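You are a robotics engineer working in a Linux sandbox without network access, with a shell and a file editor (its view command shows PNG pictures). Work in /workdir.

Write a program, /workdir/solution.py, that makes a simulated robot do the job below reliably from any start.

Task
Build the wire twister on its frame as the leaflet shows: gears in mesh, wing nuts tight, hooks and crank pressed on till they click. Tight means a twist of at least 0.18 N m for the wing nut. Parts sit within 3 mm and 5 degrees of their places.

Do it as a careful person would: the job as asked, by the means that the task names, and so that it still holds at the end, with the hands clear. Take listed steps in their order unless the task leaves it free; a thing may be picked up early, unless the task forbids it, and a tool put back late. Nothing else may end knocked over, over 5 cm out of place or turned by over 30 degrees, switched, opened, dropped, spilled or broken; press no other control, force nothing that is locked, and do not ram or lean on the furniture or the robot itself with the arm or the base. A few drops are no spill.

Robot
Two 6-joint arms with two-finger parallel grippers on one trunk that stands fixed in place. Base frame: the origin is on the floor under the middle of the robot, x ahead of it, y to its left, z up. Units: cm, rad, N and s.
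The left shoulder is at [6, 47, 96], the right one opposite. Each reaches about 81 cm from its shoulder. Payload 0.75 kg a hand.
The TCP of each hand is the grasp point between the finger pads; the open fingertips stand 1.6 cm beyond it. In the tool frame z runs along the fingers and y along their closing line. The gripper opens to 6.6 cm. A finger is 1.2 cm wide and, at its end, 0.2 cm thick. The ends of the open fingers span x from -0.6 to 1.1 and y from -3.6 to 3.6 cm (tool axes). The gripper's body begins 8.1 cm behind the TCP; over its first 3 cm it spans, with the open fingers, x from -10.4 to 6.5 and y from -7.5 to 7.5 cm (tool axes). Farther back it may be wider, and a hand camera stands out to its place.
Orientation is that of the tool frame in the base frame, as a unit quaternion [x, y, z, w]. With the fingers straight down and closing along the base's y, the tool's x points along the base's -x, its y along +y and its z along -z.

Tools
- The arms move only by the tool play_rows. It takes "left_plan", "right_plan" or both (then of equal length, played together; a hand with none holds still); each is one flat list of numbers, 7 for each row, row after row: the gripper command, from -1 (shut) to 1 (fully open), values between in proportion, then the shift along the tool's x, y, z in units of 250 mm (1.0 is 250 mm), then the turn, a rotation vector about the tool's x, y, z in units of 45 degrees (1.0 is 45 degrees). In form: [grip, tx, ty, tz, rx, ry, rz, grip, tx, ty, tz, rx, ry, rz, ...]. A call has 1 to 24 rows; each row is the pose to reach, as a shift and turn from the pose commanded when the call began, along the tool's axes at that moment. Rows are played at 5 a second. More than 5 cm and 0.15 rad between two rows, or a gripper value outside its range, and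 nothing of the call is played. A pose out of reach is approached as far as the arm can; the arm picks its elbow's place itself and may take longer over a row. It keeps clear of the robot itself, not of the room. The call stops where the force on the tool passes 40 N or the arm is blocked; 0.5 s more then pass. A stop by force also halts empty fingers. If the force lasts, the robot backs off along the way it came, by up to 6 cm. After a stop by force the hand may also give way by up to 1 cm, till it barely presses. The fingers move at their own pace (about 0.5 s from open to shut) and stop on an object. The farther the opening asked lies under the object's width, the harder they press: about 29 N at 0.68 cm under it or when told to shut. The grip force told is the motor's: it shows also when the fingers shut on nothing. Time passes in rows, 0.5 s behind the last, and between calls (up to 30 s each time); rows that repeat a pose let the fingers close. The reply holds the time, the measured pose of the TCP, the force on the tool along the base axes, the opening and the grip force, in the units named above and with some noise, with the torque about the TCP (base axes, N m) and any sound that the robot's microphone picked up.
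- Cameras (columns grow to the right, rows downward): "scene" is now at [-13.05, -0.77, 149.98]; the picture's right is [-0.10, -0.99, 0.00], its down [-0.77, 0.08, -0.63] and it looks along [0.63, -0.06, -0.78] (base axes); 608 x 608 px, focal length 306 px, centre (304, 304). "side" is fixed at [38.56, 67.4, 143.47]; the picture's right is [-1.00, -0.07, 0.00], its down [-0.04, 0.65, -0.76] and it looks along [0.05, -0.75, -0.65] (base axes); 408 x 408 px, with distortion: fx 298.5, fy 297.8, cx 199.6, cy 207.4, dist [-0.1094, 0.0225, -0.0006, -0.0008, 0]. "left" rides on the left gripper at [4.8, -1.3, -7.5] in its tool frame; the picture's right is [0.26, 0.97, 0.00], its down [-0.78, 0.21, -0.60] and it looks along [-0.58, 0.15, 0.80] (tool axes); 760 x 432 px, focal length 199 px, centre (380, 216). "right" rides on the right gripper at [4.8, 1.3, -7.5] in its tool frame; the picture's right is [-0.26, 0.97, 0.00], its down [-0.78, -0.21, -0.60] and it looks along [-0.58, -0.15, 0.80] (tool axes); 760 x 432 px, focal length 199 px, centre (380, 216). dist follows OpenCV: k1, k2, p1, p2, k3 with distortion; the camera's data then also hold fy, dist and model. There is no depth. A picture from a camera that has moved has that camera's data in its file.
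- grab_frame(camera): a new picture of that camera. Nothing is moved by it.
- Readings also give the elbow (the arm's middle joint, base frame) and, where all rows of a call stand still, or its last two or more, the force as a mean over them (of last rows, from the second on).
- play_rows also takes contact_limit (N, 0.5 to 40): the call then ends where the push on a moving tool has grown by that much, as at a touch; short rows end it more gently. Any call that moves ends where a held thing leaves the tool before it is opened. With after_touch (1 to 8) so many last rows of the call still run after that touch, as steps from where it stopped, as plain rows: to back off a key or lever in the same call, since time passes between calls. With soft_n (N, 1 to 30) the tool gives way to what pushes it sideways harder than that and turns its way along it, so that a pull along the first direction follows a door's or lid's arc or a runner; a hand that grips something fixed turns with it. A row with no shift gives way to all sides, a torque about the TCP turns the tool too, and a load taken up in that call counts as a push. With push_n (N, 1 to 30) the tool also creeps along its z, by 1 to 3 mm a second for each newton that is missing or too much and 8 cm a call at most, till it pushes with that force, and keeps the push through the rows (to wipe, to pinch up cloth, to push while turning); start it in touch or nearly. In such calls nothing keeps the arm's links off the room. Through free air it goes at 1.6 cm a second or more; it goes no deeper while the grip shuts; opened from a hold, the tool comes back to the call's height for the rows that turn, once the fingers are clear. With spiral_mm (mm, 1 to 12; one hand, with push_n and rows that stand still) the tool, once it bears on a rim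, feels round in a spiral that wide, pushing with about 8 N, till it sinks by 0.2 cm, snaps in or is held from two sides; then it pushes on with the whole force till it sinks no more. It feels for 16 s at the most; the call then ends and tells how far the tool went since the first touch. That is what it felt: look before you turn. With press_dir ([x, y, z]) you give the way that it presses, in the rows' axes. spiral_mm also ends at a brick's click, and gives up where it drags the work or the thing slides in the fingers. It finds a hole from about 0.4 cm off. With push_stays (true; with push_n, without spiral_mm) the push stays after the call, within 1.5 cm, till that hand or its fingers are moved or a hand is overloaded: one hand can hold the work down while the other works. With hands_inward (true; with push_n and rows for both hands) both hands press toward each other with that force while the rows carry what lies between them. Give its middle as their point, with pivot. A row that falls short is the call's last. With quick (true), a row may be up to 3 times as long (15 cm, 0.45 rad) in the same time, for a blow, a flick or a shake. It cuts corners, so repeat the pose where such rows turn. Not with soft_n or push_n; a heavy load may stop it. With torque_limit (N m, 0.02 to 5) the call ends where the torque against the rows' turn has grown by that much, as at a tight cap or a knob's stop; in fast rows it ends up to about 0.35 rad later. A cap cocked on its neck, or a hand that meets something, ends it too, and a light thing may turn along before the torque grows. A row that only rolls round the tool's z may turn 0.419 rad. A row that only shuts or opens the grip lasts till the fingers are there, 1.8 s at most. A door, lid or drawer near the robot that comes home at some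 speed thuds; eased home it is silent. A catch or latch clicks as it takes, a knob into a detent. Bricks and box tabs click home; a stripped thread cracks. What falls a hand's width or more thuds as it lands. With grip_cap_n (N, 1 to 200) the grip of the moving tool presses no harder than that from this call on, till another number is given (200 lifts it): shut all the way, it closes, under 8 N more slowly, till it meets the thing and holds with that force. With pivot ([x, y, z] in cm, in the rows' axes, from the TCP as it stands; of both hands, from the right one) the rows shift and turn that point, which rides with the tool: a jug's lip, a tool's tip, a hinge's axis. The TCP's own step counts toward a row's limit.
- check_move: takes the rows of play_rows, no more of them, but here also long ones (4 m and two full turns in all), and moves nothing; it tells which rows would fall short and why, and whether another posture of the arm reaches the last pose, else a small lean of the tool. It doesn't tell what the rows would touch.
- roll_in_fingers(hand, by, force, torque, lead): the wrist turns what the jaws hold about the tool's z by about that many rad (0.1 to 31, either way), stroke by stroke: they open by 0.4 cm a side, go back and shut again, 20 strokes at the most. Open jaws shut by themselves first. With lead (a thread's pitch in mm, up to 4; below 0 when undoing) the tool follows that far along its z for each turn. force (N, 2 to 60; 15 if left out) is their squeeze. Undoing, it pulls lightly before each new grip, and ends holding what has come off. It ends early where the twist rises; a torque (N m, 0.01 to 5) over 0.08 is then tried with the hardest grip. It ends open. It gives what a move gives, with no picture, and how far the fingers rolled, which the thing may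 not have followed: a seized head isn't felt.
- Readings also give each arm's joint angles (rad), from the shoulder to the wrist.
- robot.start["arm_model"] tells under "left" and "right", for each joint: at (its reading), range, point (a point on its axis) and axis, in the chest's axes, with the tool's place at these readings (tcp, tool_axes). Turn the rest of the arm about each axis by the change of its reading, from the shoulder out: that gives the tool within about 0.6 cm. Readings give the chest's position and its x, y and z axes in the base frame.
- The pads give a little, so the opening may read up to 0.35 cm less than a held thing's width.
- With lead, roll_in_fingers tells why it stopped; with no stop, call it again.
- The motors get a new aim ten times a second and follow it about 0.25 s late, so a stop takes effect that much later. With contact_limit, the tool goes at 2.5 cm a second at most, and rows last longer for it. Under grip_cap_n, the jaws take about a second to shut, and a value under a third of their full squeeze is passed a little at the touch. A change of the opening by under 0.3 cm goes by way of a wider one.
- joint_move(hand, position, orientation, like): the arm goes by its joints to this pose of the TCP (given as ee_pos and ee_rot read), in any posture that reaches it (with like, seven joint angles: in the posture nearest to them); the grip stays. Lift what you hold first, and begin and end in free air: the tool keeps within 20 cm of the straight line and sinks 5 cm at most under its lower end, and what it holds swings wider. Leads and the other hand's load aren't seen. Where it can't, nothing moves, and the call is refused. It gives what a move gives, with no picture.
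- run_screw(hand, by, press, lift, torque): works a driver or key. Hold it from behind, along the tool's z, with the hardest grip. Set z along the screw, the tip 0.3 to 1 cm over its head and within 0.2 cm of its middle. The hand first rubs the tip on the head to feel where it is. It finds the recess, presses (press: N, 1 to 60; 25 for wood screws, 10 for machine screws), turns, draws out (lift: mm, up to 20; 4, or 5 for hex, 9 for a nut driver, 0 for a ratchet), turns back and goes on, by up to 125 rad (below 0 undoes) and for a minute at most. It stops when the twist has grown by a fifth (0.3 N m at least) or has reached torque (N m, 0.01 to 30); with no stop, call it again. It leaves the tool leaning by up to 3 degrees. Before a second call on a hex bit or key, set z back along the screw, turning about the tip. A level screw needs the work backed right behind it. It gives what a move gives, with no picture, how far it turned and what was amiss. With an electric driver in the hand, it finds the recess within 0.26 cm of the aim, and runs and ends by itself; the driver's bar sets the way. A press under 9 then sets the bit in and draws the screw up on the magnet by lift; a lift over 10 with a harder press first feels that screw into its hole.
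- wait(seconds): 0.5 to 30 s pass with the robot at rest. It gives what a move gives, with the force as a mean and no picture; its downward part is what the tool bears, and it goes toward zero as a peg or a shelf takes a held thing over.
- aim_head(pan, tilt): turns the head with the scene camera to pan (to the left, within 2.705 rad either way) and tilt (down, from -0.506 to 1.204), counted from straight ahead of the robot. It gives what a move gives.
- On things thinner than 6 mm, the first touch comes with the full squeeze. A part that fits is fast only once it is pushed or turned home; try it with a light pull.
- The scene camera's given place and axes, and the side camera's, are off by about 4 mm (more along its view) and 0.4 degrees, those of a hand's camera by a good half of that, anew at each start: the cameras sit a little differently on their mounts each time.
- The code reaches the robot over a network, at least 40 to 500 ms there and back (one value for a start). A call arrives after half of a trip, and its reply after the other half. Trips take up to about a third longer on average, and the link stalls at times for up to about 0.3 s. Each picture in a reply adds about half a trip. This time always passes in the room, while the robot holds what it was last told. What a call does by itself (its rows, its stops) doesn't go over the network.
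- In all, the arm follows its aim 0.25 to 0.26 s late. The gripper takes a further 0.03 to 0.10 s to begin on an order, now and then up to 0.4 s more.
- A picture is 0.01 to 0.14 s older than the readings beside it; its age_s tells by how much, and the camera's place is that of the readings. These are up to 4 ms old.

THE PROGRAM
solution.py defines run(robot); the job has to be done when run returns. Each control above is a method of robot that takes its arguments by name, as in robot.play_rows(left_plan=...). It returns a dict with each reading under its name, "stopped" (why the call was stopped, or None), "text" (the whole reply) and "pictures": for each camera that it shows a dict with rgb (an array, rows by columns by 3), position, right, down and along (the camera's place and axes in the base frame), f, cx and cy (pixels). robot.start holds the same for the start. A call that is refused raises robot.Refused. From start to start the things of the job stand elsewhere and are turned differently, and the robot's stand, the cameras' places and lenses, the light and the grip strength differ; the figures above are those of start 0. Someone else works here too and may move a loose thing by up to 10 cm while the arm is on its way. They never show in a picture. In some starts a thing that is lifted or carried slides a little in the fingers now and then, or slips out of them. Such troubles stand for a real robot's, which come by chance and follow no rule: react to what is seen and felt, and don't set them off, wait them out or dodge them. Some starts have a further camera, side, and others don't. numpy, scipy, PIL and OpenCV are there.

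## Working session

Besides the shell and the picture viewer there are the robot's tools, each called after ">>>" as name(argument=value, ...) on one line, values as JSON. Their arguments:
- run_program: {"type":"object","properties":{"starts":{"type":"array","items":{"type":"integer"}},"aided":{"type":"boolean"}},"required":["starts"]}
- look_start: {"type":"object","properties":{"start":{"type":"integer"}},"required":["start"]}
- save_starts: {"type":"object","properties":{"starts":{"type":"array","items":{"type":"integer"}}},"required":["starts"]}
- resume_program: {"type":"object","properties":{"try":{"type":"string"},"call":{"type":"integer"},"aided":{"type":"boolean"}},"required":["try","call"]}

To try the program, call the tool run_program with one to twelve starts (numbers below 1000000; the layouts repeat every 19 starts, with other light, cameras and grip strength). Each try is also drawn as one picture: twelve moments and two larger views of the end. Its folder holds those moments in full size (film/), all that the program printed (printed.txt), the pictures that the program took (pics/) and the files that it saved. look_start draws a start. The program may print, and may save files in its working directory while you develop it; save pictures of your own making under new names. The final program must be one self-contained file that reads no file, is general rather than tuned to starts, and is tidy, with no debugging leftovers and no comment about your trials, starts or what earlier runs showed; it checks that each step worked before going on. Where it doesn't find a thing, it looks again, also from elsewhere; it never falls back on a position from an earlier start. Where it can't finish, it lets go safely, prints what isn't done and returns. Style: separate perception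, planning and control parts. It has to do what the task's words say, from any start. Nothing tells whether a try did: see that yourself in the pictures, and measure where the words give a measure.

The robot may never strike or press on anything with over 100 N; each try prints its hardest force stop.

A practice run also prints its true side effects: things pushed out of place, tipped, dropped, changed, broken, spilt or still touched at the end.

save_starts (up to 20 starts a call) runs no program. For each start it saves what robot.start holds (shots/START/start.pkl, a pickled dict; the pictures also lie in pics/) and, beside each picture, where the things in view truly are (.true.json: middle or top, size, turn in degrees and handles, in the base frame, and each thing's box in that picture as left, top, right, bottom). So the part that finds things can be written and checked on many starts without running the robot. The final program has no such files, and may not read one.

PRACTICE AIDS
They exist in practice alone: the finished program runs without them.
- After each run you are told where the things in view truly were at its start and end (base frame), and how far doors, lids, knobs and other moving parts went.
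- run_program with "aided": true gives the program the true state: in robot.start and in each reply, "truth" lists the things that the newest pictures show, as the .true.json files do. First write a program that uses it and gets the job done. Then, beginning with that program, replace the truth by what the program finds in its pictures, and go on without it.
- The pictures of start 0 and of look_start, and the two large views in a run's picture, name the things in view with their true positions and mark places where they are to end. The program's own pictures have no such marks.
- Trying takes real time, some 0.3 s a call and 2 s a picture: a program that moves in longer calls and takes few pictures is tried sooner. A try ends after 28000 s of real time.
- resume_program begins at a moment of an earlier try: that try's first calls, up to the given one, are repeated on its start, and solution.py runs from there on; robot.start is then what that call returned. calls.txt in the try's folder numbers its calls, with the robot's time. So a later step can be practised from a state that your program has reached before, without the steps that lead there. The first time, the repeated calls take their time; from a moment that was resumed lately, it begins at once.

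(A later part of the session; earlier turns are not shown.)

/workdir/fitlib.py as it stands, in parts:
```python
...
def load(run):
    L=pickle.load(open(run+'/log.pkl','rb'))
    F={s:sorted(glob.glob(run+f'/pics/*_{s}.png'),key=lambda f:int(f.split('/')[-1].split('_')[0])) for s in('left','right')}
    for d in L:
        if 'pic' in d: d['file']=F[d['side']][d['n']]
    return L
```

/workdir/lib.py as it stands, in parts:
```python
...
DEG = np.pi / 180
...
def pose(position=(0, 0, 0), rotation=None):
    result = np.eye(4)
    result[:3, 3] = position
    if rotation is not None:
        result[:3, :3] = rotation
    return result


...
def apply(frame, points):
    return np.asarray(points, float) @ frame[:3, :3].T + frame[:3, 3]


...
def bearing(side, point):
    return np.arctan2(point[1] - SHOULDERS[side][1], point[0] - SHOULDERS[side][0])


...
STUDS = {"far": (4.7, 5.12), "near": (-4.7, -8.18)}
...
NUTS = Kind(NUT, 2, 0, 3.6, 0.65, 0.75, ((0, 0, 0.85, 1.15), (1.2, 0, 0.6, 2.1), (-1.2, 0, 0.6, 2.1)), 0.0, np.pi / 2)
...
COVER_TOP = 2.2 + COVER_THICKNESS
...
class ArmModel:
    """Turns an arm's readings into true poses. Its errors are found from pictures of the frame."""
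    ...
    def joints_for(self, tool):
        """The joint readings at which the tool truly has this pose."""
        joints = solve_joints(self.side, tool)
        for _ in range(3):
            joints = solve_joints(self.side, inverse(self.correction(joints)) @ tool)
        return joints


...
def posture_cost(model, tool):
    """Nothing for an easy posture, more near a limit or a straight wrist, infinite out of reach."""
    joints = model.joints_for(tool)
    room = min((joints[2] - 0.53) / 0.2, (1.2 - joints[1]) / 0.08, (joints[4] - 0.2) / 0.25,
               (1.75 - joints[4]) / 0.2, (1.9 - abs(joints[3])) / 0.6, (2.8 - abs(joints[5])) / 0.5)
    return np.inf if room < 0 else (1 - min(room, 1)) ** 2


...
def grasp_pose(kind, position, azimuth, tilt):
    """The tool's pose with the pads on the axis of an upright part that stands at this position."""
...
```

```bash
cd /workdir; cat src/i_job.py; cat dev.py; cat build.sh res.sh lg.sh; cat /tmp/xc.py /tmp/x1.py
```

```text
# ======================================================================================
# The job
# ======================================================================================

class Job:
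    # Azimuth off the arm's bearing, tilt and roll (degrees) and distance of the looks at the frame.
    FRAME_LOOKS = ((0, 30, 0, 22), (0, 20, 40, 20), (0, 12, 0, 19), (0, 20, -40, 20),
                   (-28, 38, 0, 18), (0, 40, 0, 16), (28, 38, 0, 18))

    def __init__(self, robot):
        self.robot = robot
        self.arms = {side: Arm(robot, side) for side in SHOULDERS}
        self.frame = None
        self.table = TABLE_HEIGHT
        self.loose, self.built = [], []

    # ---- getting to know the bench ----

    def park(self, arm):
        spot = np.array([32, 42 * np.sign(SHOULDERS[arm.side][1]), self.table + 26])
        if np.linalg.norm(arm.tool[:3, 3] - spot) > 3:
            if arm.tool[2, 3] < self.table + 17:
                arm.move(raised(arm.tool, self.table + 18 - arm.tool[2, 3]))
            arm.jump(pose(spot, hand_rotation(bearing(arm.side, spot), 0)))

    def use(self, side):
        for arm in self.arms.values():
            if arm.side != side:
                self.park(arm)
        return self.arms.get(side)

    def scene_view(self, pan=0.0):
        self.use(None)
        self.robot.aim_head(pan=pan, tilt=0.85)
        picture = self.robot.grab_frame(camera="scene")["pictures"]["scene"]
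        return View(picture, camera_pose(picture))

    def find_frame(self):
        for pan in (0.0, -0.3, 0.3):
            finds = search(FRAME, self.scene_view(pan), self.table + BOARD_HEIGHT, radius=200, tries=4)
            if finds and finds[0].score > 0.55:
                return finds[0].place
        raise Setback("the frame was not found")

    def calibrate(self):
        calibration = Calibration([arm.model for arm in self.arms.values()], self.find_frame())
        middle = apply(calibration.frame, (0, -1, 0))
        for side in self.arms:
            arm, used = self.use(side), 0
            for azimuth, tilt, roll, distance in self.FRAME_LOOKS:
                rotation = hand_rotation(bearing(side, middle) + azimuth * DEG, tilt * DEG) @ about_z(roll * DEG)
                arm.travel(viewing_pose(arm.model, middle, rotation, distance), self.table + 11)
                shot = arm.shoot()
                if not used:
                    calibration.fit_fingers(shot)
                used += calibration.add(shot)
            if used < 5:
                raise Setback(f"the {side} camera did not see the frame well enough")
        agreement = calibration.finish()
        note("calibrated", agreement, calibration.frame[:3, 3], yaw_of(calibration.frame) / DEG)
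        self.frame = calibration.frame
        self.table = self.frame[2, 3] - BOARD_HEIGHT

    def missing(self, kinds):
        return [kind for kind in kinds if sum(part.kind is kind for part in self.loose + self.built) < kind.count]

    def survey(self):
        """Looks over the bench from above till every part has been seen."""
        views = []
        for offset in (0, 12, -12):
            for side, y in (("right", -29 + offset), ("left", 19 + offset)):
                arm = self.use(side)
                arm.grip = 0
                for x, tilt in ((38, 0), (48, 7), (55, 20)):
                    arm.travel(pose((x, y, self.table + 21), hand_rotation(0, tilt * DEG)), self.table + 20)
                    views.append(arm.shoot().view())
            self.loose = take_stock(views, KINDS, self.table)
            note("stock", [(p.kind.shape.name[:6], *p.place[:2, 3].round(1), round(p.score, 2)) for p in self.loose])
            if not self.missing(KINDS):
                return

    # ---- taking a part and putting it in ----

    def pillars(self, without=None):
        studs = [np.r_[apply(self.frame, (x, y, 0))[:2], 0.4, self.frame[2, 3] + STUD_HEIGHT] for x, y in STUDS.values()]
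        return np.vstack(studs + [pillars_of([part for part in self.loose + self.built if part is not without])])

    def safe_height(self):
        """For the TCP: over everything, with a part hanging below it."""
        return self.pillars()[:, 3].max() + 6.5

    def plan(self, parts, goal, keyed, sides=tuple(SHOULDERS)):
        options = []
        for part in parts:
            pillars = self.pillars(without=part)
            pillars = pillars[np.linalg.norm(pillars[:, :2] - goal[:2, 3], axis=1) > 0.5]
            options += [plan_transfer(self.arms[side].model, part, goal, pillars, keyed) for side in sides]
        return min(filter(None, options), key=lambda option: option.cost, default=None)

    def pick(self, transfer):
        """Takes the part; returns its pose in the tool's axes."""
        part, kind, arm = transfer.part, transfer.part.kind, self.use(transfer.side)
        shape, planned_yaw = kind.shape, yaw_of(part.place)
        spread = [0.3, 0.3, 0.1, 0.002, 0.002, 0.1 if shape.period else 1e-4]
        note("PLAN", shape.name, transfer.side, np.array([transfer.tilt, transfer.pick_azimuth, transfer.place_azimuth]) / DEG, transfer.cost)

        def grasp():
            turned = wrap(yaw_of(part.place) - planned_yaw, shape.period) if shape.period else 0
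            return grasp_pose(kind, part.place[:3, 3], transfer.pick_azimuth + turned, transfer.tilt)

        arm.grip = kind.width + SPARE_OPENING
        middle = raised(part.place, kind.tips)[:3, 3]
        arm.travel(viewing_pose(arm.model, middle, grasp()[:3, :3], 17), self.safe_height())
        views = [arm.shoot().view()]
        find = locate(shape, views[0], part.place, 1.0, np.arange(-9, 10, 3) * DEG if shape.period else (0,))
        note("look", find.score, difference(find.place, part.place), draw=(shape, views[0], find.place))
        if find.score < 0.5:
            raise Setback(f"the {shape.name} is gone")
        part.place = find.place
        hover = min(kind.height, 2.6 + kind.tips) - kind.tips + 0.9
        arm.move(raised(grasp(), hover + 1), raised(grasp(), hover))
        views.append(arm.shoot().view())
        part.place = fit_place(shape, views, locate(shape, views[1], part.place, 0.4).place, spread)
        note("hover", [rate(shape, view, part.place, 0.5) for view in views], difference(part.place, find.place), part.place[:3, 3],
             draw=(shape, views[1], part.place))
        arm.settle(raised(grasp(), hover - 0.5), 0.15, 0.4, 2)
        if not arm.settle(grasp(), 0.15, 0.18, 12):
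            raise Setback(f"the hand does not get round the {shape.name}")
        miss = arm.miss(grasp())
        arm.set_grip(0)
        held = inverse(arm.tool) @ part.place
        note("closed", miss, arm.opening, arm.miss(grasp()), held[:3, 3])
        if abs(arm.opening - kind.width + 0.1) > 0.35:
            raise Setback(f"the fingers missed the {shape.name}")
        held[1, 3] = 0
        self.loose.remove(part)
        arm.move(raised(arm.tool, 2.2), step=0.8)
        return held

    def check_held(self, arm, kind, held):
        shot = arm.shoot()
        shot.opening = max(shot.opening, kind.width)
        view, tool = shot.view(), shot.tool()
        shape = kind.shape
        spread = [0.1, 0.1, 0.03, 0.002, 0.002, 0.03 if shape.period else 1e-4]
        near = fit_place(shape, [view], tool @ held, spread, (1.5, 1.5))
        _, far = best_place(shape, view, tool @ held, square_grid(0.5, 0.06, [tool[:3, 0]]), blur=0.8)
        far = fit_place(shape, [view], far, spread, (2, 1.5, 1.5))
        scores = [edge_score(shape, view, place) for place in (tool @ held, near, far)]
        place = far if scores[2] > scores[1] + 0.15 else between(tool @ held, near, 0.5)
        note("held", arm.opening, scores, (inverse(tool) @ near)[:3, 3] - held[:3, 3], (inverse(tool) @ far)[:3, 3] - held[:3, 3],
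             difference(place, tool @ held), draw=(shape, view, place))
        return inverse(tool) @ place

    def carry(self, transfer, held, goal, keyed, height):
        """Brings the held part to this height over the goal; returns the tool's pose with it seated."""
        kind, arm = transfer.part.kind, self.arms[transfer.side]
        wanted = yaw_of(grasp_pose(kind, goal[:3, 3], transfer.place_azimuth, transfer.tilt) @ held)
        goal = pose(goal[:3, 3], about_z(wanted + (wrap(yaw_of(goal) - wanted, kind.shape.period) if keyed else 0)))
        arm.travel(raised(goal @ inverse(held), height), self.safe_height())
        return goal, self.check_held(arm, kind, held)

    def slide_in(self, arm, seat, depth, twist=0.0, pivot=None):
        """Lowers the held part into or onto its place; returns how far it stayed short."""
        def height():
            return -arm.miss(seat)[2]

        arm.settle(raised(seat, depth + 0.4), 0.08, 0.25, 5)
        note("mouth miss", arm.miss(raised(seat, depth + 0.4)))
        arm.lower(raised(seat, depth - 0.25), 1.0)
        note("lowered", arm.miss(raised(seat, depth)), arm.force)
        for radius in (0.1, 0.2):
            if height() > depth - 0.22:
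                arm.wiggle(raised(seat, height() - 0.15), radius, 1.5, twist / 3, pivot)
                note("rubbed", arm.miss(raised(seat, depth)), arm.force)
        if height() > depth - 0.22:
            return height()
        arm.lower(seat, 1.5)
        note("pressed", arm.miss(seat), arm.force)
        for radius in (0.05, 0.12):
            if height() > 0.2:
                arm.wiggle(raised(seat, height() - 0.2), radius, 2.5, twist, pivot)
                arm.lower(seat, 2)
                note("wiggled", arm.miss(seat), arm.force)
        return height()

    def let_go(self, arm, kind):
        arm.relax()
        arm.set_grip(kind.width + SPARE_OPENING)
        arm.move(raised(arm.tool, max(3.0, kind.height - kind.tips + 1)), step=1.2)

    def free_spots(self, side):
        """Bare spots of the table between the arms, the most open first."""
        arm, middle = self.use(side), np.array([40.0, 0, self.table])
        arm.grip = 0
        spots = middle + square_grid(10, 1.0)
        bare = np.zeros(len(spots))
        for y in (4, -4):
            arm.travel(viewing_pose(arm.model, middle + (0, y, 0), hand_rotation(bearing(side, middle), 10 * DEG), 26), self.safe_height())
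            bare = np.maximum(bare, bare_table(arm.shoot().view(), spots, 3.0))
        pillars = np.vstack([self.pillars(), np.r_[apply(self.frame, (0, -1.5, 0))[:2], 12, 0]])
        room = (np.linalg.norm(spots[:, None, :2] - pillars[:, :2], axis=2) - pillars[:, 2]).min(1)
        reach = np.max([np.linalg.norm(spots[:, :2] - shoulder[:2], axis=1) for shoulder in SHOULDERS.values()], 0)
        merit = np.minimum(room, 6) - 0.3 * np.maximum(reach - 57, 0)
        return [spots[index] for index in np.argsort(-merit) if bare[index] > 0.95 and room[index] > 3]

    def hand_over(self, kind, side):
        """Has the other arm set a part of this kind down where this arm can take it."""
        other = next(name for name in SHOULDERS if name != side)
        for spot in self.free_spots(other)[:12:3]:
            yaw = bearing(side, spot) - kind.facing
            goal, keyed = pose(spot, about_z(yaw)), kind.sideways is not None
            transfer = self.plan([part for part in self.loose if part.kind is kind], goal, keyed, [other])
            if transfer:
                break
        else:
            raise Setback(f"there is no way to pass a {kind.shape.name} to the {side} hand")
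        note("relay at", spot)
        arm = self.arms[other]
        goal, held = self.carry(transfer, self.pick(transfer), goal, keyed, 1.2)
        arm.lower(goal @ inverse(held), 1.0)
        self.loose.append(Part(kind, pose(spot, (arm.tool @ held)[:3, :3] if False else goal[:3, :3])))
        self.let_go(arm, kind)

    def fetch(self, kind, goal, keyed):
        """A plan to bring a part to the goal, after passing one from arm to arm if that is easier."""
        transfer = self.plan([part for part in self.loose if part.kind is kind], goal, keyed)
        if transfer is None or (transfer.tilt > 40 * DEG and kind in (SLEEVES, NUTS)):
            side = min(SHOULDERS, key=lambda name: np.linalg.norm(SHOULDERS[name] - goal[:3, 3]))
            self.hand_over(kind, side)
            transfer = self.plan([part for part in self.loose if part.kind is kind], goal, keyed)
        if transfer is None:
            raise Setback(f"no hand can bring a {kind.shape.name} to its place")
        return transfer

    def meshing_yaw(self, kind, spot):
        """The turn on the frame at which a gear on this spot meshes with the large gear."""
        large = next(part for part in self.built if part.kind is LARGE_GEARS)
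        toward, period = np.arctan2(spot[1], spot[0]), kind.shape.period
        phase = (yaw_of(large.place) - yaw_of(self.frame) - toward) / LARGE_GEAR.period
        return toward + np.pi + (0.5 - phase) * period

    def install(self, slot):
        kind = slot.kind
        meshes = kind in (SMALL_GEARS, CRANK_GEARS)
        keyed = meshes or kind is COVERS
        goal = self.frame @ pose((*slot.spot, slot.height), about_z(self.meshing_yaw(kind, slot.spot) if meshes else 0))
        transfer = self.fetch(kind, goal, keyed)
        arm = self.arms[transfer.side]
        goal, held = self.carry(transfer, self.pick(transfer), goal, keyed, kind.depth + 1.2)
        twist = kind.shape.period / 3 if meshes else 2 * DEG * keyed
        for _ in range(3):
            short = self.slide_in(arm, goal @ inverse(held), kind.depth, twist, goal[:3, 3])
            if short < 0.45:
                break
            arm.move(raised(goal @ inverse(held), kind.depth + 1.0), step=0.8)
            held = self.check_held(arm, kind, held)
        else:
            raise Setback(f"the {slot.name} does not go in")
        self.let_go(arm, kind)
        view = arm.shoot().view()
        find = locate(kind.shape, view, goal, 0.3)
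        note("placed", find.score, difference(find.place, goal), draw=(kind.shape, view, find.place))
        self.built.append(Part(kind, pose(goal[:3, 3], find.place[:3, :3])))
        for large in self.built:
            if meshes and large.kind is LARGE_GEARS:
                find = locate(LARGE_GEAR, view, large.place, 0.1, np.arange(-9, 10, 2) * DEG)
                note("large", find.score, difference(find.place, large.place), draw=(LARGE_GEAR, view, find.place))
                large.place = pose(large.place[:3, 3], find.place[:3, :3])

    def steps(self):
        yield self.calibrate,
        yield self.survey,
        for slot in SLOTS:
            yield self.install, slot

    def build(self):
        for step, *arguments in self.steps():
            step(*arguments)


def run(robot):
    Job(robot).build()


# ---------------- development hooks (not part of the final program) ----------------
import pickle as _pk, traceback as _tb, time as _time
np.set_printoptions(precision=2, suppress=True, linewidth=220)
_LOG = open("log.txt", "w"); _N = [0, 0]; _JOB = []; _SHOTS = []; _MOVES = []; _TRUTH = []; RESUME = None; STOP = 14
def _fmt(a):
    if isinstance(a, np.ndarray) and a.shape == (6,): return "[%.1f %.1f %.1f mm %.1f %.1f %.1f deg]" % (*(a[:3] * 10), *(a[3:] / DEG))
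    if isinstance(a, (float, np.floating)): return "%.2f" % a
    if isinstance(a, (list, tuple)): return "(" + " ".join(map(_fmt, a)) + ")"
    return str(a)
def note(*a, draw=None):
    tag = ""
    if draw is not None:
        shape, view, place = draw; _N[1] += 1; tag = " #%d" % _N[1]
        uv, _ = view.normals(*seen_contour(shape, inverse(view.camera) @ place))
        h = int(np.clip(np.abs(uv - np.median(uv, 0)).max() + 16, 40, 160)); c = np.clip(np.median(uv, 0), 0, view.image.shape[1::-1]).round().astype(int); o = c - h; s = 240 / (2 * h)
        im = cv2.copyMakeBorder(np.clip(view.image, 0, 255).astype("u1")[..., ::-1], 200, 200, 200, 200, 0)[o[1] + 200:o[1] + 200 + 2 * h, o[0] + 200:o[0] + 200 + 2 * h]
        im = cv2.resize((255 * (im / 255.) ** .8).astype("u1"), (240, 240), interpolation=cv2.INTER_CUBIC)
        for p, ok in zip(uv, view.shows(uv)):
            x, y = ((p - o) * s).astype(int)
            if 0 <= x < 240 and 0 <= y < 240: im[y:y + 2, x:x + 1] = (255, 0, 255) if ok else (255, 255, 0)
        im = im[::-1, ::-1].copy(); cv2.putText(im, "%d %s" % (_N[1], a[0]), (2, 12), 0, .42, (0, 255, 255), 1); cv2.imwrite("d%03d.png" % _N[1], im)
        _SHOTS.append(dict(n=_N[1], tag=a[0], shape=shape.name, place=place, camera=view.camera, call=getattr(view, "call", None), side=getattr(view, "side", None), opening=getattr(view, "opening", None)))
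        near = [t for t in _TRUTH if "centre" in t and np.linalg.norm(np.array(t["centre"][:2]) - place[:2, 3]) < 2 and shape.name.split()[-1] in t["name"]]
        if near: t = near[0]; tag += " T(%.1f %.1f %.1f mm yaw %.0f tilt %s)" % (*(10 * (np.r_[t["centre"][:2], t["foot_top_z"][0]] - place[:3, 3])), wrap(t["yaw"] * DEG - yaw_of(place), shape.period or 1e-6) / DEG, t["tilt"])
    _LOG.write("c%d " % _N[0] + " ".join(map(_fmt, a)) + tag + "\n"); _LOG.flush()
class _Counted:
    def __init__(s, r): s._r = r; s.start = r.start; s.Refused = r.Refused
    def __getattr__(s, k):
        f = getattr(s._r, k)
        def g(**kw):
            _N[0] += 1; r = f(**kw)
            extra = [l for l in r.get("text", "").split("\n") if l and not l.startswith(("left_", "right_", "chest", "head", "time", "truth", "stops so far")) and "joints allow" not in l and k != "grab_frame"]
            if r.get("truth"): _TRUTH[:] = r["truth"]
            if extra: note("  TEXT", k, " | ".join(extra)[:400])
            if "pictures" in r and k == "grab_frame":
                for p in r["pictures"].values(): p["call"] = _N[0]
            return r
        return g
_view = Shot.view
def _shot_view(s):
    v = _view(s); v.call, v.side, v.opening = s.picture.get("call"), s.model.side, s.opening; return v
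Shot.view = _shot_view
_trace = Arm.trace
def _tr(s, path, pushes=None, dwell=2, **k):
    q0 = solve_joints(s.side, s.read); r = _trace(s, path, pushes, dwell, **k)
    _MOVES.append(dict(call=_N[0], side=s.side, q0=q0, target=path[-1], n=len(path), q=solve_joints(s.side, s.read), heading=r[1], push=None if pushes is None else pushes[-1], lag=s.extra_lag.copy(), aim=solve_joints(s.side, s.aim), F=s.force, t=s.reply["time"]))
    return r
Arm.trace = _tr
_init = Job.__init__
def _jinit(s, robot): _JOB.append(s); _init(s, robot)
Job.__init__ = _jinit
import io as _io
_CONST = {id(v): k for k, v in list(globals().items()) if isinstance(v, (Kind, Shape))}
_CLS = {k: v for k, v in list(globals().items()) if isinstance(v, type) and v.__module__ == Job.__module__}
class _P(_pk.Pickler):
    def persistent_id(s, o):
        if isinstance(o, _Counted): return "robot"
        if isinstance(o, type) and _CLS.get(o.__name__) is o: return o.__name__
        return _CONST.get(id(o))
def _save(job, index):
    for a in job.arms.values(): a.reply = {k: v for k, v in a.reply.items() if k != "pictures"}
    with open("ck%02d.pkl" % index, "wb") as f: _P(f).dump((_N[0], index, job.__dict__))
    note("CHECKPOINT", index)
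def _load(robot, blob):
    class U(_pk.Unpickler):
        def persistent_load(s, k): return robot if k == "robot" else globals()[k]
    return U(_io.BytesIO(blob)).load()
def _resumed(robot):
    import base64, zlib
    _N[0], index, state = _load(robot, zlib.decompress(base64.b64decode(RESUME)))
    job = Job.__new__(Job); job.__dict__.update(state); _JOB.append(job)
    return job, index + 1
def _run(robot):
    job, first = _resumed(robot) if RESUME else (Job(robot), 0)
    for index, (step, *arguments) in enumerate(job.steps()):
        if first <= index <= STOP:
            step(*arguments); _save(job, index)
def run(robot):
    try:
        (globals().get("experiment") or _run)(_Counted(robot))
    except Exception:
        note(_tb.format_exc()); print(_tb.format_exc()[-300:])
    finally:
        j = _JOB[0]
        _pk.dump(dict(shots=_SHOTS, moves=_MOVES, frame=j.frame, models={k: (a.model.errors, a.model.mounts) for k, a in j.arms.items()}), open("dev.pkl", "wb"))
#!/bin/bash
# ./build.sh [dev files...]: concatenates src/*.py (+ extras) into solution.py; lib.py is always the plain one
cd /workdir; cat src/[a-z]_*.py > lib.py; cat lib.py "$@" > solution.py
#!/bin/bash
# ./res.sh RUN INDEX [STOP] [extra files]: builds solution.py to resume after checkpoint INDEX of RUN; prints the call number
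cd /workdir; run=$1; i=$(printf %02d $2); stop=${3:-99}; shift; shift; shift
python3 -c "
import base64,zlib
print('RESUME = %r; STOP = $stop'%base64.b64encode(zlib.compress(open('runs/$run/ck$i.pkl','rb').read())).decode())" > /tmp/resume_blob.py
./build.sh dev.py /tmp/resume_blob.py "$@"; grep "CHECKPOINT $((10#$i))\$" runs/$run/log.txt
#!/bin/bash
# ./lg.sh RUN [from-call] [to-call]: compact log
awk -v a=${2:-0} -v b=${3:-99999} '{n=substr($1,2)+0; if ($1 !~ /^c[0-9]+$/ || (n>=a && n<=b)) print}' /workdir/runs/$1/log.txt | grep -v "stock" | sed 's/ -\?0\.[0-3] -\?0\.[0-3] -\?0\.[0-3] deg//g; s/ mm\]/]/g; s/ mm yaw -\?0 tilt 0//; s/  */ /g; s/-0\.0\b/0/g; s/\b0\./\./g' | cut -c1-220
def tru(arm,name,near):
    v=arm.shoot().view()
    t=[t for t in _TRUTH if name in t["name"] and np.linalg.norm(np.array(t["centre"][:2])-near[:2])<6]
    return v,(" ".join(str(t[0][k]) for k in t[0] if k not in("name","size","box")) if t else "none")
def spun(tool,axis,angle): return pose(axis,about_z(angle))@pose(-axis)@tool
def experiment(robot):
    job,_=_resumed(robot)
    for a in job.arms.values(): a.aim_is_known=False
    goal=job.frame@pose((*STUDS["near"],COVER_TOP)); axis=goal[:3,3]
    tr=job.fetch(NUTS,goal,False); arm=job.arms[tr.side]
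    tr.place_azimuth+=120*DEG
    goal,held=job.carry(tr,job.pick(tr),goal,False,2.0)
    seat=goal@inverse(held)
    arm.settle(raised(seat,1.2),0.06,0.25,8)
    arm.lower(raised(seat,0.5),1.5)
    def rec(tag,tool):
        v,t=tru(arm,"nut",axis); note(tag,arm.miss(tool),arm.force[2],"M",list(arm.reply[arm.side+"_moment"]),"roll lag %.0f"%(1e3*(solve_joints(arm.side,arm.aim)-arm.joints)[5]),t)
    rec("on",seat); done=0
    for step in (15,15,15,15,30,30,30,30,60):
        h=-arm.miss(seat)[2]-0.1
        path=[arm.model.joints_for(spun(raised(seat,h),axis,-a*DEG)) for a in np.linspace(done,done+step,step//5+1)[1:]]; done+=step
        arm.trace(path,[-2*UP]*len(path)); rec(done,spun(seat,axis,-done*DEG))
    arm.relax(); arm.set_grip(5); arm.move(raised(arm.tool,3)); rec("free",seat)
    yaw=yaw_of(goal)-done*DEG
    # fork
    arm.grip=2.5; C=np.array([.325,0,1.57]); height=0.7
    for k in range(10):
        az0=bearing("right",axis)+150*DEG
        # closing line across the wings
        az=az0+wrap(yaw-az0+40*DEG,np.pi)-40*DEG
        if az>az0: az-=np.pi
        def fork(a,h): R=hand_rotation(a,0); return pose(axis+UP*(h+0.9)-R@C,R)
        arm.move(raised(arm.tool,max(0,fork(az,height+2.2)[2,3]-arm.tool[2,3])))
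        q0=arm.joints.copy(); q1=arm.model.joints_for(fork(az,height+2.2)); arm.trace([q0+(q1-q0)*s for s in eased(int(np.abs(q1-q0).max()/.14)+1)])
        arm.settle(fork(az,height),0.12,0.25,4)
        end=bearing("right",axis)-150*DEG
        path=[arm.model.joints_for(fork(a,height)) for a in np.linspace(az,end,int((az-end)/.13)+2)[1:]]
        ok,_=arm.trace(path,torque_limit=0.12)
        a=yaw_of(arm.tool@inverse(pose(rotation=FINGERS_DOWN)))
        yaw=a+np.pi/2-27*DEG; rec("fork %d az %.0f->%.0f pred %.0f"%(k,az/DEG,a/DEG,wrap(yaw,np.pi)/DEG),fork(a,height))
        if not ok: break
        height=max(0,height-0.08)
    for k in range(10):
        arm.play([arm.aim@pose(rotation=about_z(0.02))]*3); rec("more",fork(a,height))
```

```bash
cd /workdir; ls start0/pics v | head -120; ls runs; cat runs/022_start0/log.txt | cut -c1-260 | tail -50
```

```text
start0/pics:
000_left.json
000_left.png
000_right.json
000_right.png
000_scene.json
000_scene.png
000_side.json
000_side.png

v:
a.png
b.png
sc0.png
sc12.png
sc18.png
sc6.png
002_start1
003_start0
004_start0
005_start0
005_start16
005_start2
005_start9
006_start0
006_start2
006_start7
007_start0
007_start2
008_start2
009_start0
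010_start0
011_start0
011_start11
011_start13
011_start3
011_start4
011_start8
012_start0
012_start3
013_start0
013_start3
014_start0
015_start0
016_start0
016_start4
017_start0
017_start4
018_start0
019_start0
020_start0
021_start0
022_start0
c386 PLAN wing nut right [  3.     9.84 157.86] 0.31
c390 look 0.98 [0.1 0.2 -0.0 mm 0.0 0.0 1.3 deg] #1 T(3.5 -0.5 0.6 mm yaw -0 tilt 0)
c392 hover (0.95 1.05) [0.0 0.2 -0.6 mm 0.0 0.0 -0.0 deg] [ 41.85 -22.23  73.88] #2 T(3.5 -0.7 1.2 mm yaw -0 tilt 0)
c397 closed [0.5 0.9 0.5 mm 0.2 -0.1 0.0 deg] 3.47 [0.9 0.3 0.4 mm -0.0 -0.2 -0.1 deg] [0.28 0.01 2.21]
c401 held 3.47 (0.62 0.64 0.64) [ 0.04  0.01 -0.  ] [ 0.04  0.01 -0.  ] [0.2 -0.1 0.0 mm 0.0 -0.0 -0.0 deg] #3 T(4.0 0.1 1.1 mm yaw -1 tilt 1)
c406 on [-0.5 0.7 -6.7 mm -0.1 0.3 -0.0 deg] 13.07 M (-0.34 0.19 0.03) roll lag 1 [51.8, -11.7, 81.4] 68.0 0 [80.3, 82.4]
c408 15 [-0.3 1.0 -6.9 mm -0.1 0.2 -0.5 deg] -0.48 M (-0.22 0.16 0.08) roll lag 13 [51.8, -11.7, 81.4] 53.0 0 [80.3, 82.4]
c410 30 [-0.1 1.0 -6.8 mm 0.0 0.3 0.1 deg] -0.60 M (-0.25 0.46 0.04) roll lag 3 [51.8, -11.7, 81.4] 38.0 0 [80.3, 82.4]
c412 45 [-0.3 0.9 -6.8 mm 0.1 -0.1 0.0 deg] -2.22 M (-0.03 0.17 0.07) roll lag 3 [51.8, -11.7, 81.4] 23.0 0 [80.3, 82.4]
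c414 60 [-0.1 1.0 -6.6 mm 0.2 0.1 -0.0 deg] -0.73 M (-0.16 0.48 0.05) roll lag 1 [51.8, -11.7, 81.4] 8.0 0 [80.3, 82.4]
c416 90 [0.0 1.1 -6.4 mm 0.2 -0.1 0.1 deg] -0.62 M (-0.01 0.39 0.03) roll lag 1 [51.8, -11.7, 81.4] -22.0 0 [80.3, 82.4]
c418 120 [0.2 0.9 -6.3 mm 0.1 0.0 -0.1 deg] 0.07 M (-0.02 0.42 0.05) roll lag 6 [51.8, -11.7, 81.4] -52.0 0 [80.3, 82.4]
c420 150 [0.3 0.5 -6.1 mm 0.2 -0.2 -0.2 deg] 4.17 M (0.18 -0.10 0.08) roll lag 7 [51.8, -11.7, 81.3] -82.0 0 [80.3, 82.4]
c422 180 [0.1 0.5 -5.9 mm 0.1 0.1 -0.5 deg] 3.84 M (0.02 -0.07 0.05) roll lag 11 [51.8, -11.7, 81.3] -111.0 0 [80.3, 82.4]
c424 240 [-0.0 0.2 -5.6 mm 0.1 -0.1 -0.3 deg] 3.67 M (0.03 -0.12 0.07) roll lag 8 [51.8, -11.7, 81.3] -172.0 0 [80.3, 82.4]
c428 free [-1.8 2.9 -38.2 mm 0.1 0.1 -120.4 deg] -2.30 M (0.09 -0.19 -0.02) roll lag 4 [51.8, -11.7, 81.3] -172.0 0 [80.3, 82.4]
c435 fork 0 az 188->-112 pred -49 [-0.4 0.6 -0.3 mm -0.0 0.2 0.0 deg] -0.80 M (0.06 -0.26 0.01) roll lag 1 [51.8, -11.7, 81.2] -62.0 0 [80.2, 82.3]
c442 fork 1 az 131->-112 pred -49 [-0.9 0.9 0.3 mm 0.0 0.1 -0.0 deg] -0.40 M (0.10 -0.22 -0.02) roll lag 4 [51.8, -11.7, 81.2] 117.0 0 [80.1, 82.2]
c449 fork 2 az 131->-112 pred -49 [-0.7 1.5 -1.8 mm 0.0 0.1 -0.0 deg] -1.10 M (0.06 -0.15 -0.04) roll lag 8 [51.8, -11.7, 81.1] -61.0 0 [80.0, 82.1]
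c457 fork 3 az 131->-112 pred -49 [0.1 0.8 -0.2 mm 0.0 0.1 -0.0 deg] -1.40 M (0.05 -0.15 0.00) roll lag 1 [51.8, -11.7, 81.0] 115.0 0 [80.0, 82.1]
c464 fork 4 az 131->-112 pred -49 [-0.2 0.8 -2.0 mm -0.1 0.1 0.0 deg] -0.10 M (0.08 -0.24 0.05) roll lag 1 [51.8, -11.7, 81.0] -64.0 0 [79.9, 82.0]
c471 fork 5 az 131->-112 pred -49 [-1.2 2.3 1.5 mm 0.1 0.1 -0.0 deg] -0.20 M (-0.09 0.20 0.03) roll lag 2 [51.8, -11.7, 80.9] 118.0 0 [79.9, 82.0]
c478 fork 6 az 131->-112 pred -49 [-0.4 0.1 0.1 mm -0.1 -0.0 -0.0 deg] -0.10 M (-0.17 0.15 0.02) roll lag 4 [51.8, -11.7, 80.8] -66.0 0 [79.8, 81.9]
c485 fork 7 az 131->-112 pred -49 [-0.6 1.0 0.0 mm -0.2 0.2 -0.0 deg] -1.40 M (0.06 -0.19 0.00) roll lag 8 [51.8, -11.7, 80.8] 117.0 0 [79.7, 81.8]
c493 fork 8 az 131->-112 pred -49 [-1.9 1.2 -4.3 mm -0.2 0.2 -0.0 deg] -0.50 M (0.09 -0.05 -0.01) roll lag 4 [51.8, -11.7, 80.7] -63.0 0 [79.7, 81.8]
c500 fork 9 az 131->-112 pred -49 [-1.2 1.9 -1.5 mm 0.0 0.1 -0.0 deg] -0.60 M (-0.14 0.09 0.02) roll lag 8 [51.8, -11.7, 80.7] 116.0 0 [79.6, 81.7]
c502 more [-1.1 1.9 -1.5 mm -0.1 0.1 1.0 deg] -0.65 M (0.07 -0.18 -0.01) roll lag 10 [51.8, -11.7, 80.7] 116.0 0 [79.6, 81.7]
c504 more [-1.0 1.7 -1.5 mm -0.1 0.0 2.2 deg] -0.11 M (0.05 -0.16 0.04) roll lag 7 [51.8, -11.7, 80.7] 116.0 0 [79.6, 81.7]
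c506 more [-0.6 1.8 -1.5 mm -0.0 -0.0 3.1 deg] -1.16 M (0.02 -0.16 -0.01) roll lag 12 [51.8, -11.7, 80.7] 116.0 0 [79.6, 81.7]
c508 more [-0.4 2.4 -0.5 mm 0.1 -0.1 4.6 deg] -1.72 M (0.07 -0.23 0.02) roll lag 5 [51.8, -11.7, 80.7] 115.0 0 [79.6, 81.7]
c510 more [-0.6 2.2 -0.5 mm 0.1 0.1 5.6 deg] 1.29 M (-0.11 0.27 0.06) roll lag 10 [51.8, -11.7, 80.7] 115.0 0 [79.6, 81.7]
c512 more [-0.3 2.4 -0.9 mm 0.1 -0.0 6.8 deg] -1.37 M (0.14 -0.25 0.03) roll lag 5 [51.8, -11.7, 80.7] 114.0 0 [79.6, 81.7]
c514 more [-0.5 2.3 -1.1 mm 0.1 0.0 7.7 deg] -0.18 M (0.02 0.09 0.04) roll lag 11 [51.8, -11.7, 80.7] 113.0 0 [79.6, 81.7]
c516 more [-0.2 2.4 -1.3 mm 0.2 -0.1 9.0 deg] -1.37 M (0.07 -0.24 0.05) roll lag 9 [51.8, -11.7, 80.7] 112.0 0 [79.6, 81.7]
c518 more [-0.2 2.2 -1.4 mm 0.3 0.0 10.1 deg] 1.40 M (-0.09 0.24 0.04) roll lag 6 [51.8, -11.7, 80.7] 110.0 0 [79.6, 81.7]
c520 more [-0.4 1.0 -0.5 mm 0.0 0.0 11.7 deg] 0.07 M (0.03 -0.13 0.04) roll lag 2 [51.8, -11.7, 80.7] 106.0 0 [79.6, 81.7]
```

View /workdir/start0/pics/000_scene.png

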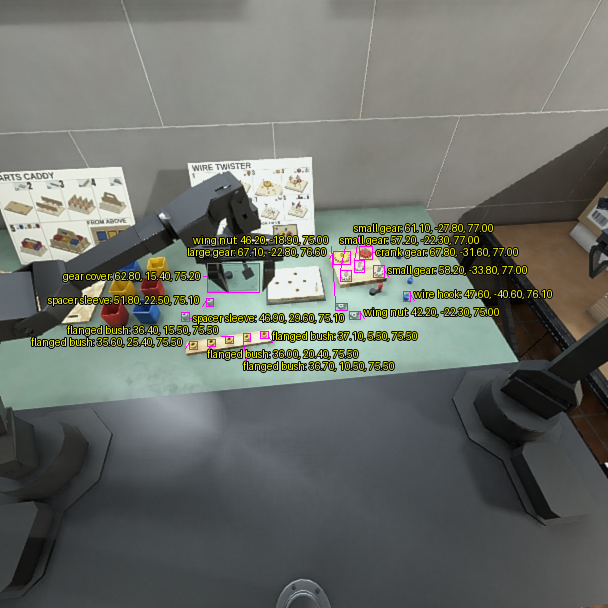

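```bash
cd /workdir; ./build.sh; cat > /tmp/a1.py <<'E'
import sys; sys.path.insert(0,'/workdir')
from lib import *
import pickle
s=pickle.load(open('/workdir/shots/0/start.pkl','rb'))
for side in ('left','right'):
    am=s['arm_model'][side]
    print(side,[ (j.get('range')) for j in am['joints']] if 'joints' in am else am.keys())
frame=pose((56.3,-3.5,76.6))
for side,stud_ in (('left','far'),('right','far'),('right','near')):
    m=ArmModel(side); p=apply(frame,(*STUDS[stud_],COVER_TOP))
    for t in (0,6,12,33,36,39,42,45,48,51):
        ok=[a for a in range(-120,121,5) if np.isfinite(posture_cost(m,grasp_pose(NUTS,p,bearing(side,p)+a*DEG,t*DEG)))]
        j=m.joints_for(grasp_pose(NUTS,p,bearing(side,p),t*DEG))
        if ok: print(side,stud_,t,min(ok),max(ok),j.round(2))
import json,glob
for n in range(19):
    T={}
    for f in glob.glob(f'/workdir/shots/{n}/**/*.true.json',recursive=True):
        d=json.load(open(f))
        for t in (d if isinstance(d,list) else d.get('things',[])):
            if 'centre' in t: T[(t['name'],round(t['centre'][0]),round(t['centre'][1]))]=1
    print(n,' | '.join(k+':'+' '.join('%d,%d'%t[1:] for t in T if k in t[0]) for k in('nut','hook','sleeve','cover','hand crank','large')))
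E
python3 /tmp/a1.py
```

```text
left dict_keys(['at', 'range', 'point', 'axis', 'slides', 'tcp', 'tool_axes'])
right dict_keys(['at', 'range', 'point', 'axis', 'slides', 'tcp', 'tool_axes'])
left far 36 -15 15 [-0.69  1.12  0.64 -0.    0.75  0.  ]
left far 39 -25 25 [-0.69  1.07  0.76 -0.    0.63 -0.  ]
left far 42 -30 30 [-0.69  1.03  0.86 -0.    0.52  0.  ]
left far 45 -30 30 [-0.69  1.01  0.94 -0.    0.41  0.  ]
left far 48 -35 35 [-0.69  0.99  1.01 -0.    0.31 -0.  ]
left far 51 -35 35 [-0.69  0.97  1.07 -0.    0.21  0.  ]
right far 42 -10 10 [ 0.72  1.16  0.59 -0.    0.65  0.  ]
right far 45 -15 15 [0.72 1.12 0.71 0.   0.52 0.  ]
right far 48 -20 20 [ 0.72  1.09  0.81 -0.    0.41  0.  ]
right far 51 -25 25 [ 0.72  1.06  0.88  0.    0.31 -0.  ]
right near 0 -120 120 [ 0.66  1.    0.75 -0.    1.39  0.  ]
right near 6 -120 120 [ 0.66  0.89  0.97 -0.    1.18  0.  ]
right near 12 -110 110 [ 0.66  0.8   1.15 -0.    0.98  0.  ]
right near 33 -90 90 [ 0.66  0.63  1.59  0.    0.35 -0.  ]
right near 36 -90 90 [ 0.66  0.61  1.64 -0.    0.26  0.  ]
right near 39 -90 90 [ 0.66  0.61  1.69 -0.    0.17  0.  ]
right near 42 -90 90 [ 0.66  0.6   1.73  0.    0.08 -0.  ]
right near 45 -90 90 [ 0.66  0.6   1.77 -3.14  0.01  3.14]
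right near 48 -85 85 [ 0.66  0.6   1.8  -3.14  0.1   3.14]
right near 51 -85 85 [ 0.66  0.6   1.84 -3.14  0.19  3.14]
0 nut:42,-22 46,-19 | hook:48,-41 | sleeve:47,30 52,22 | cover:63,15 | hand crank: | large:67,-23
1 nut:42,-9 35,-23 | hook:47,-29 | sleeve:52,32 59,28 | cover:59,16 | hand crank: | large:63,-24
2 nut:42,-16 42,-31 | hook:49,-42 | sleeve:49,28 52,24 | cover:66,16 | hand crank: | large:67,-22
3 nut:40,-19 36,-21 | hook:36,-39 | sleeve:47,22 70,22 | cover:60,17 | hand crank: | large:62,-24
4 nut:43,-18 48,-22 | hook:42,-34 | sleeve:50,28 67,29 | cover:59,16 | hand crank: | large:65,-24
5 nut:33,-10 41,-26 | hook:39,-41 | sleeve:62,30 53,27 | cover:58,15 | hand crank: | large:63,-21
6 nut:36,-15 46,-29 | hook:48,-37 | sleeve:50,17 54,33 | cover:62,16 | hand crank: | large:68,-22
7 nut:42,-22 36,-17 | hook:44,-34 | sleeve:48,23 47,16 | cover:61,17 | hand crank: | large:66,-23
8 nut:44,-16 43,-28 | hook:54,-47 | sleeve:51,27 59,33 | cover:60,15 | hand crank: | large:63,-22
9 nut:44,-12 47,-20 | hook:48,-46 | sleeve:47,16 63,32 | cover:58,16 | hand crank: | large:68,-24
10 nut:35,-15 50,-23 | hook:46,-35 | sleeve:50,18 58,33 | cover:61,17 | hand crank: | large:70,-24
11 nut:37,-11 44,-17 | hook:56,-46 | sleeve:47,25 64,30 | cover:56,16 | hand crank: | large:70,-25
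12 nut:42,-23 35,-22 | hook:46,-44 | sleeve:46,29 45,15 | cover:56,16 | hand crank: | large:67,-24
13 nut:38,-15 49,-23 | hook:49,-46 | sleeve:63,28 69,26 | cover:60,17 | hand crank: | large:68,-25
14 nut:45,-22 35,-24 | hook:38,-31 | sleeve:54,31 48,26 | cover:58,16 | hand crank: | large:67,-25
15 nut:34,-9 43,-19 | hook:48,-35 | sleeve:53,34 65,28 | cover:60,16 | hand crank: | large:67,-25
16 nut:45,-17 40,-19 | hook:45,-40 | sleeve:52,14 54,30 | cover:63,17 | hand crank: | large:64,-23
17 nut:37,-18 44,-17 | hook:37,-37 | sleeve:48,23 70,18 | cover:61,15 | hand crank: | large:67,-22
18 nut:44,-20 40,-28 | hook:48,-28 | sleeve:51,26 46,24 | cover:62,16 | hand crank: | large:65,-22
```

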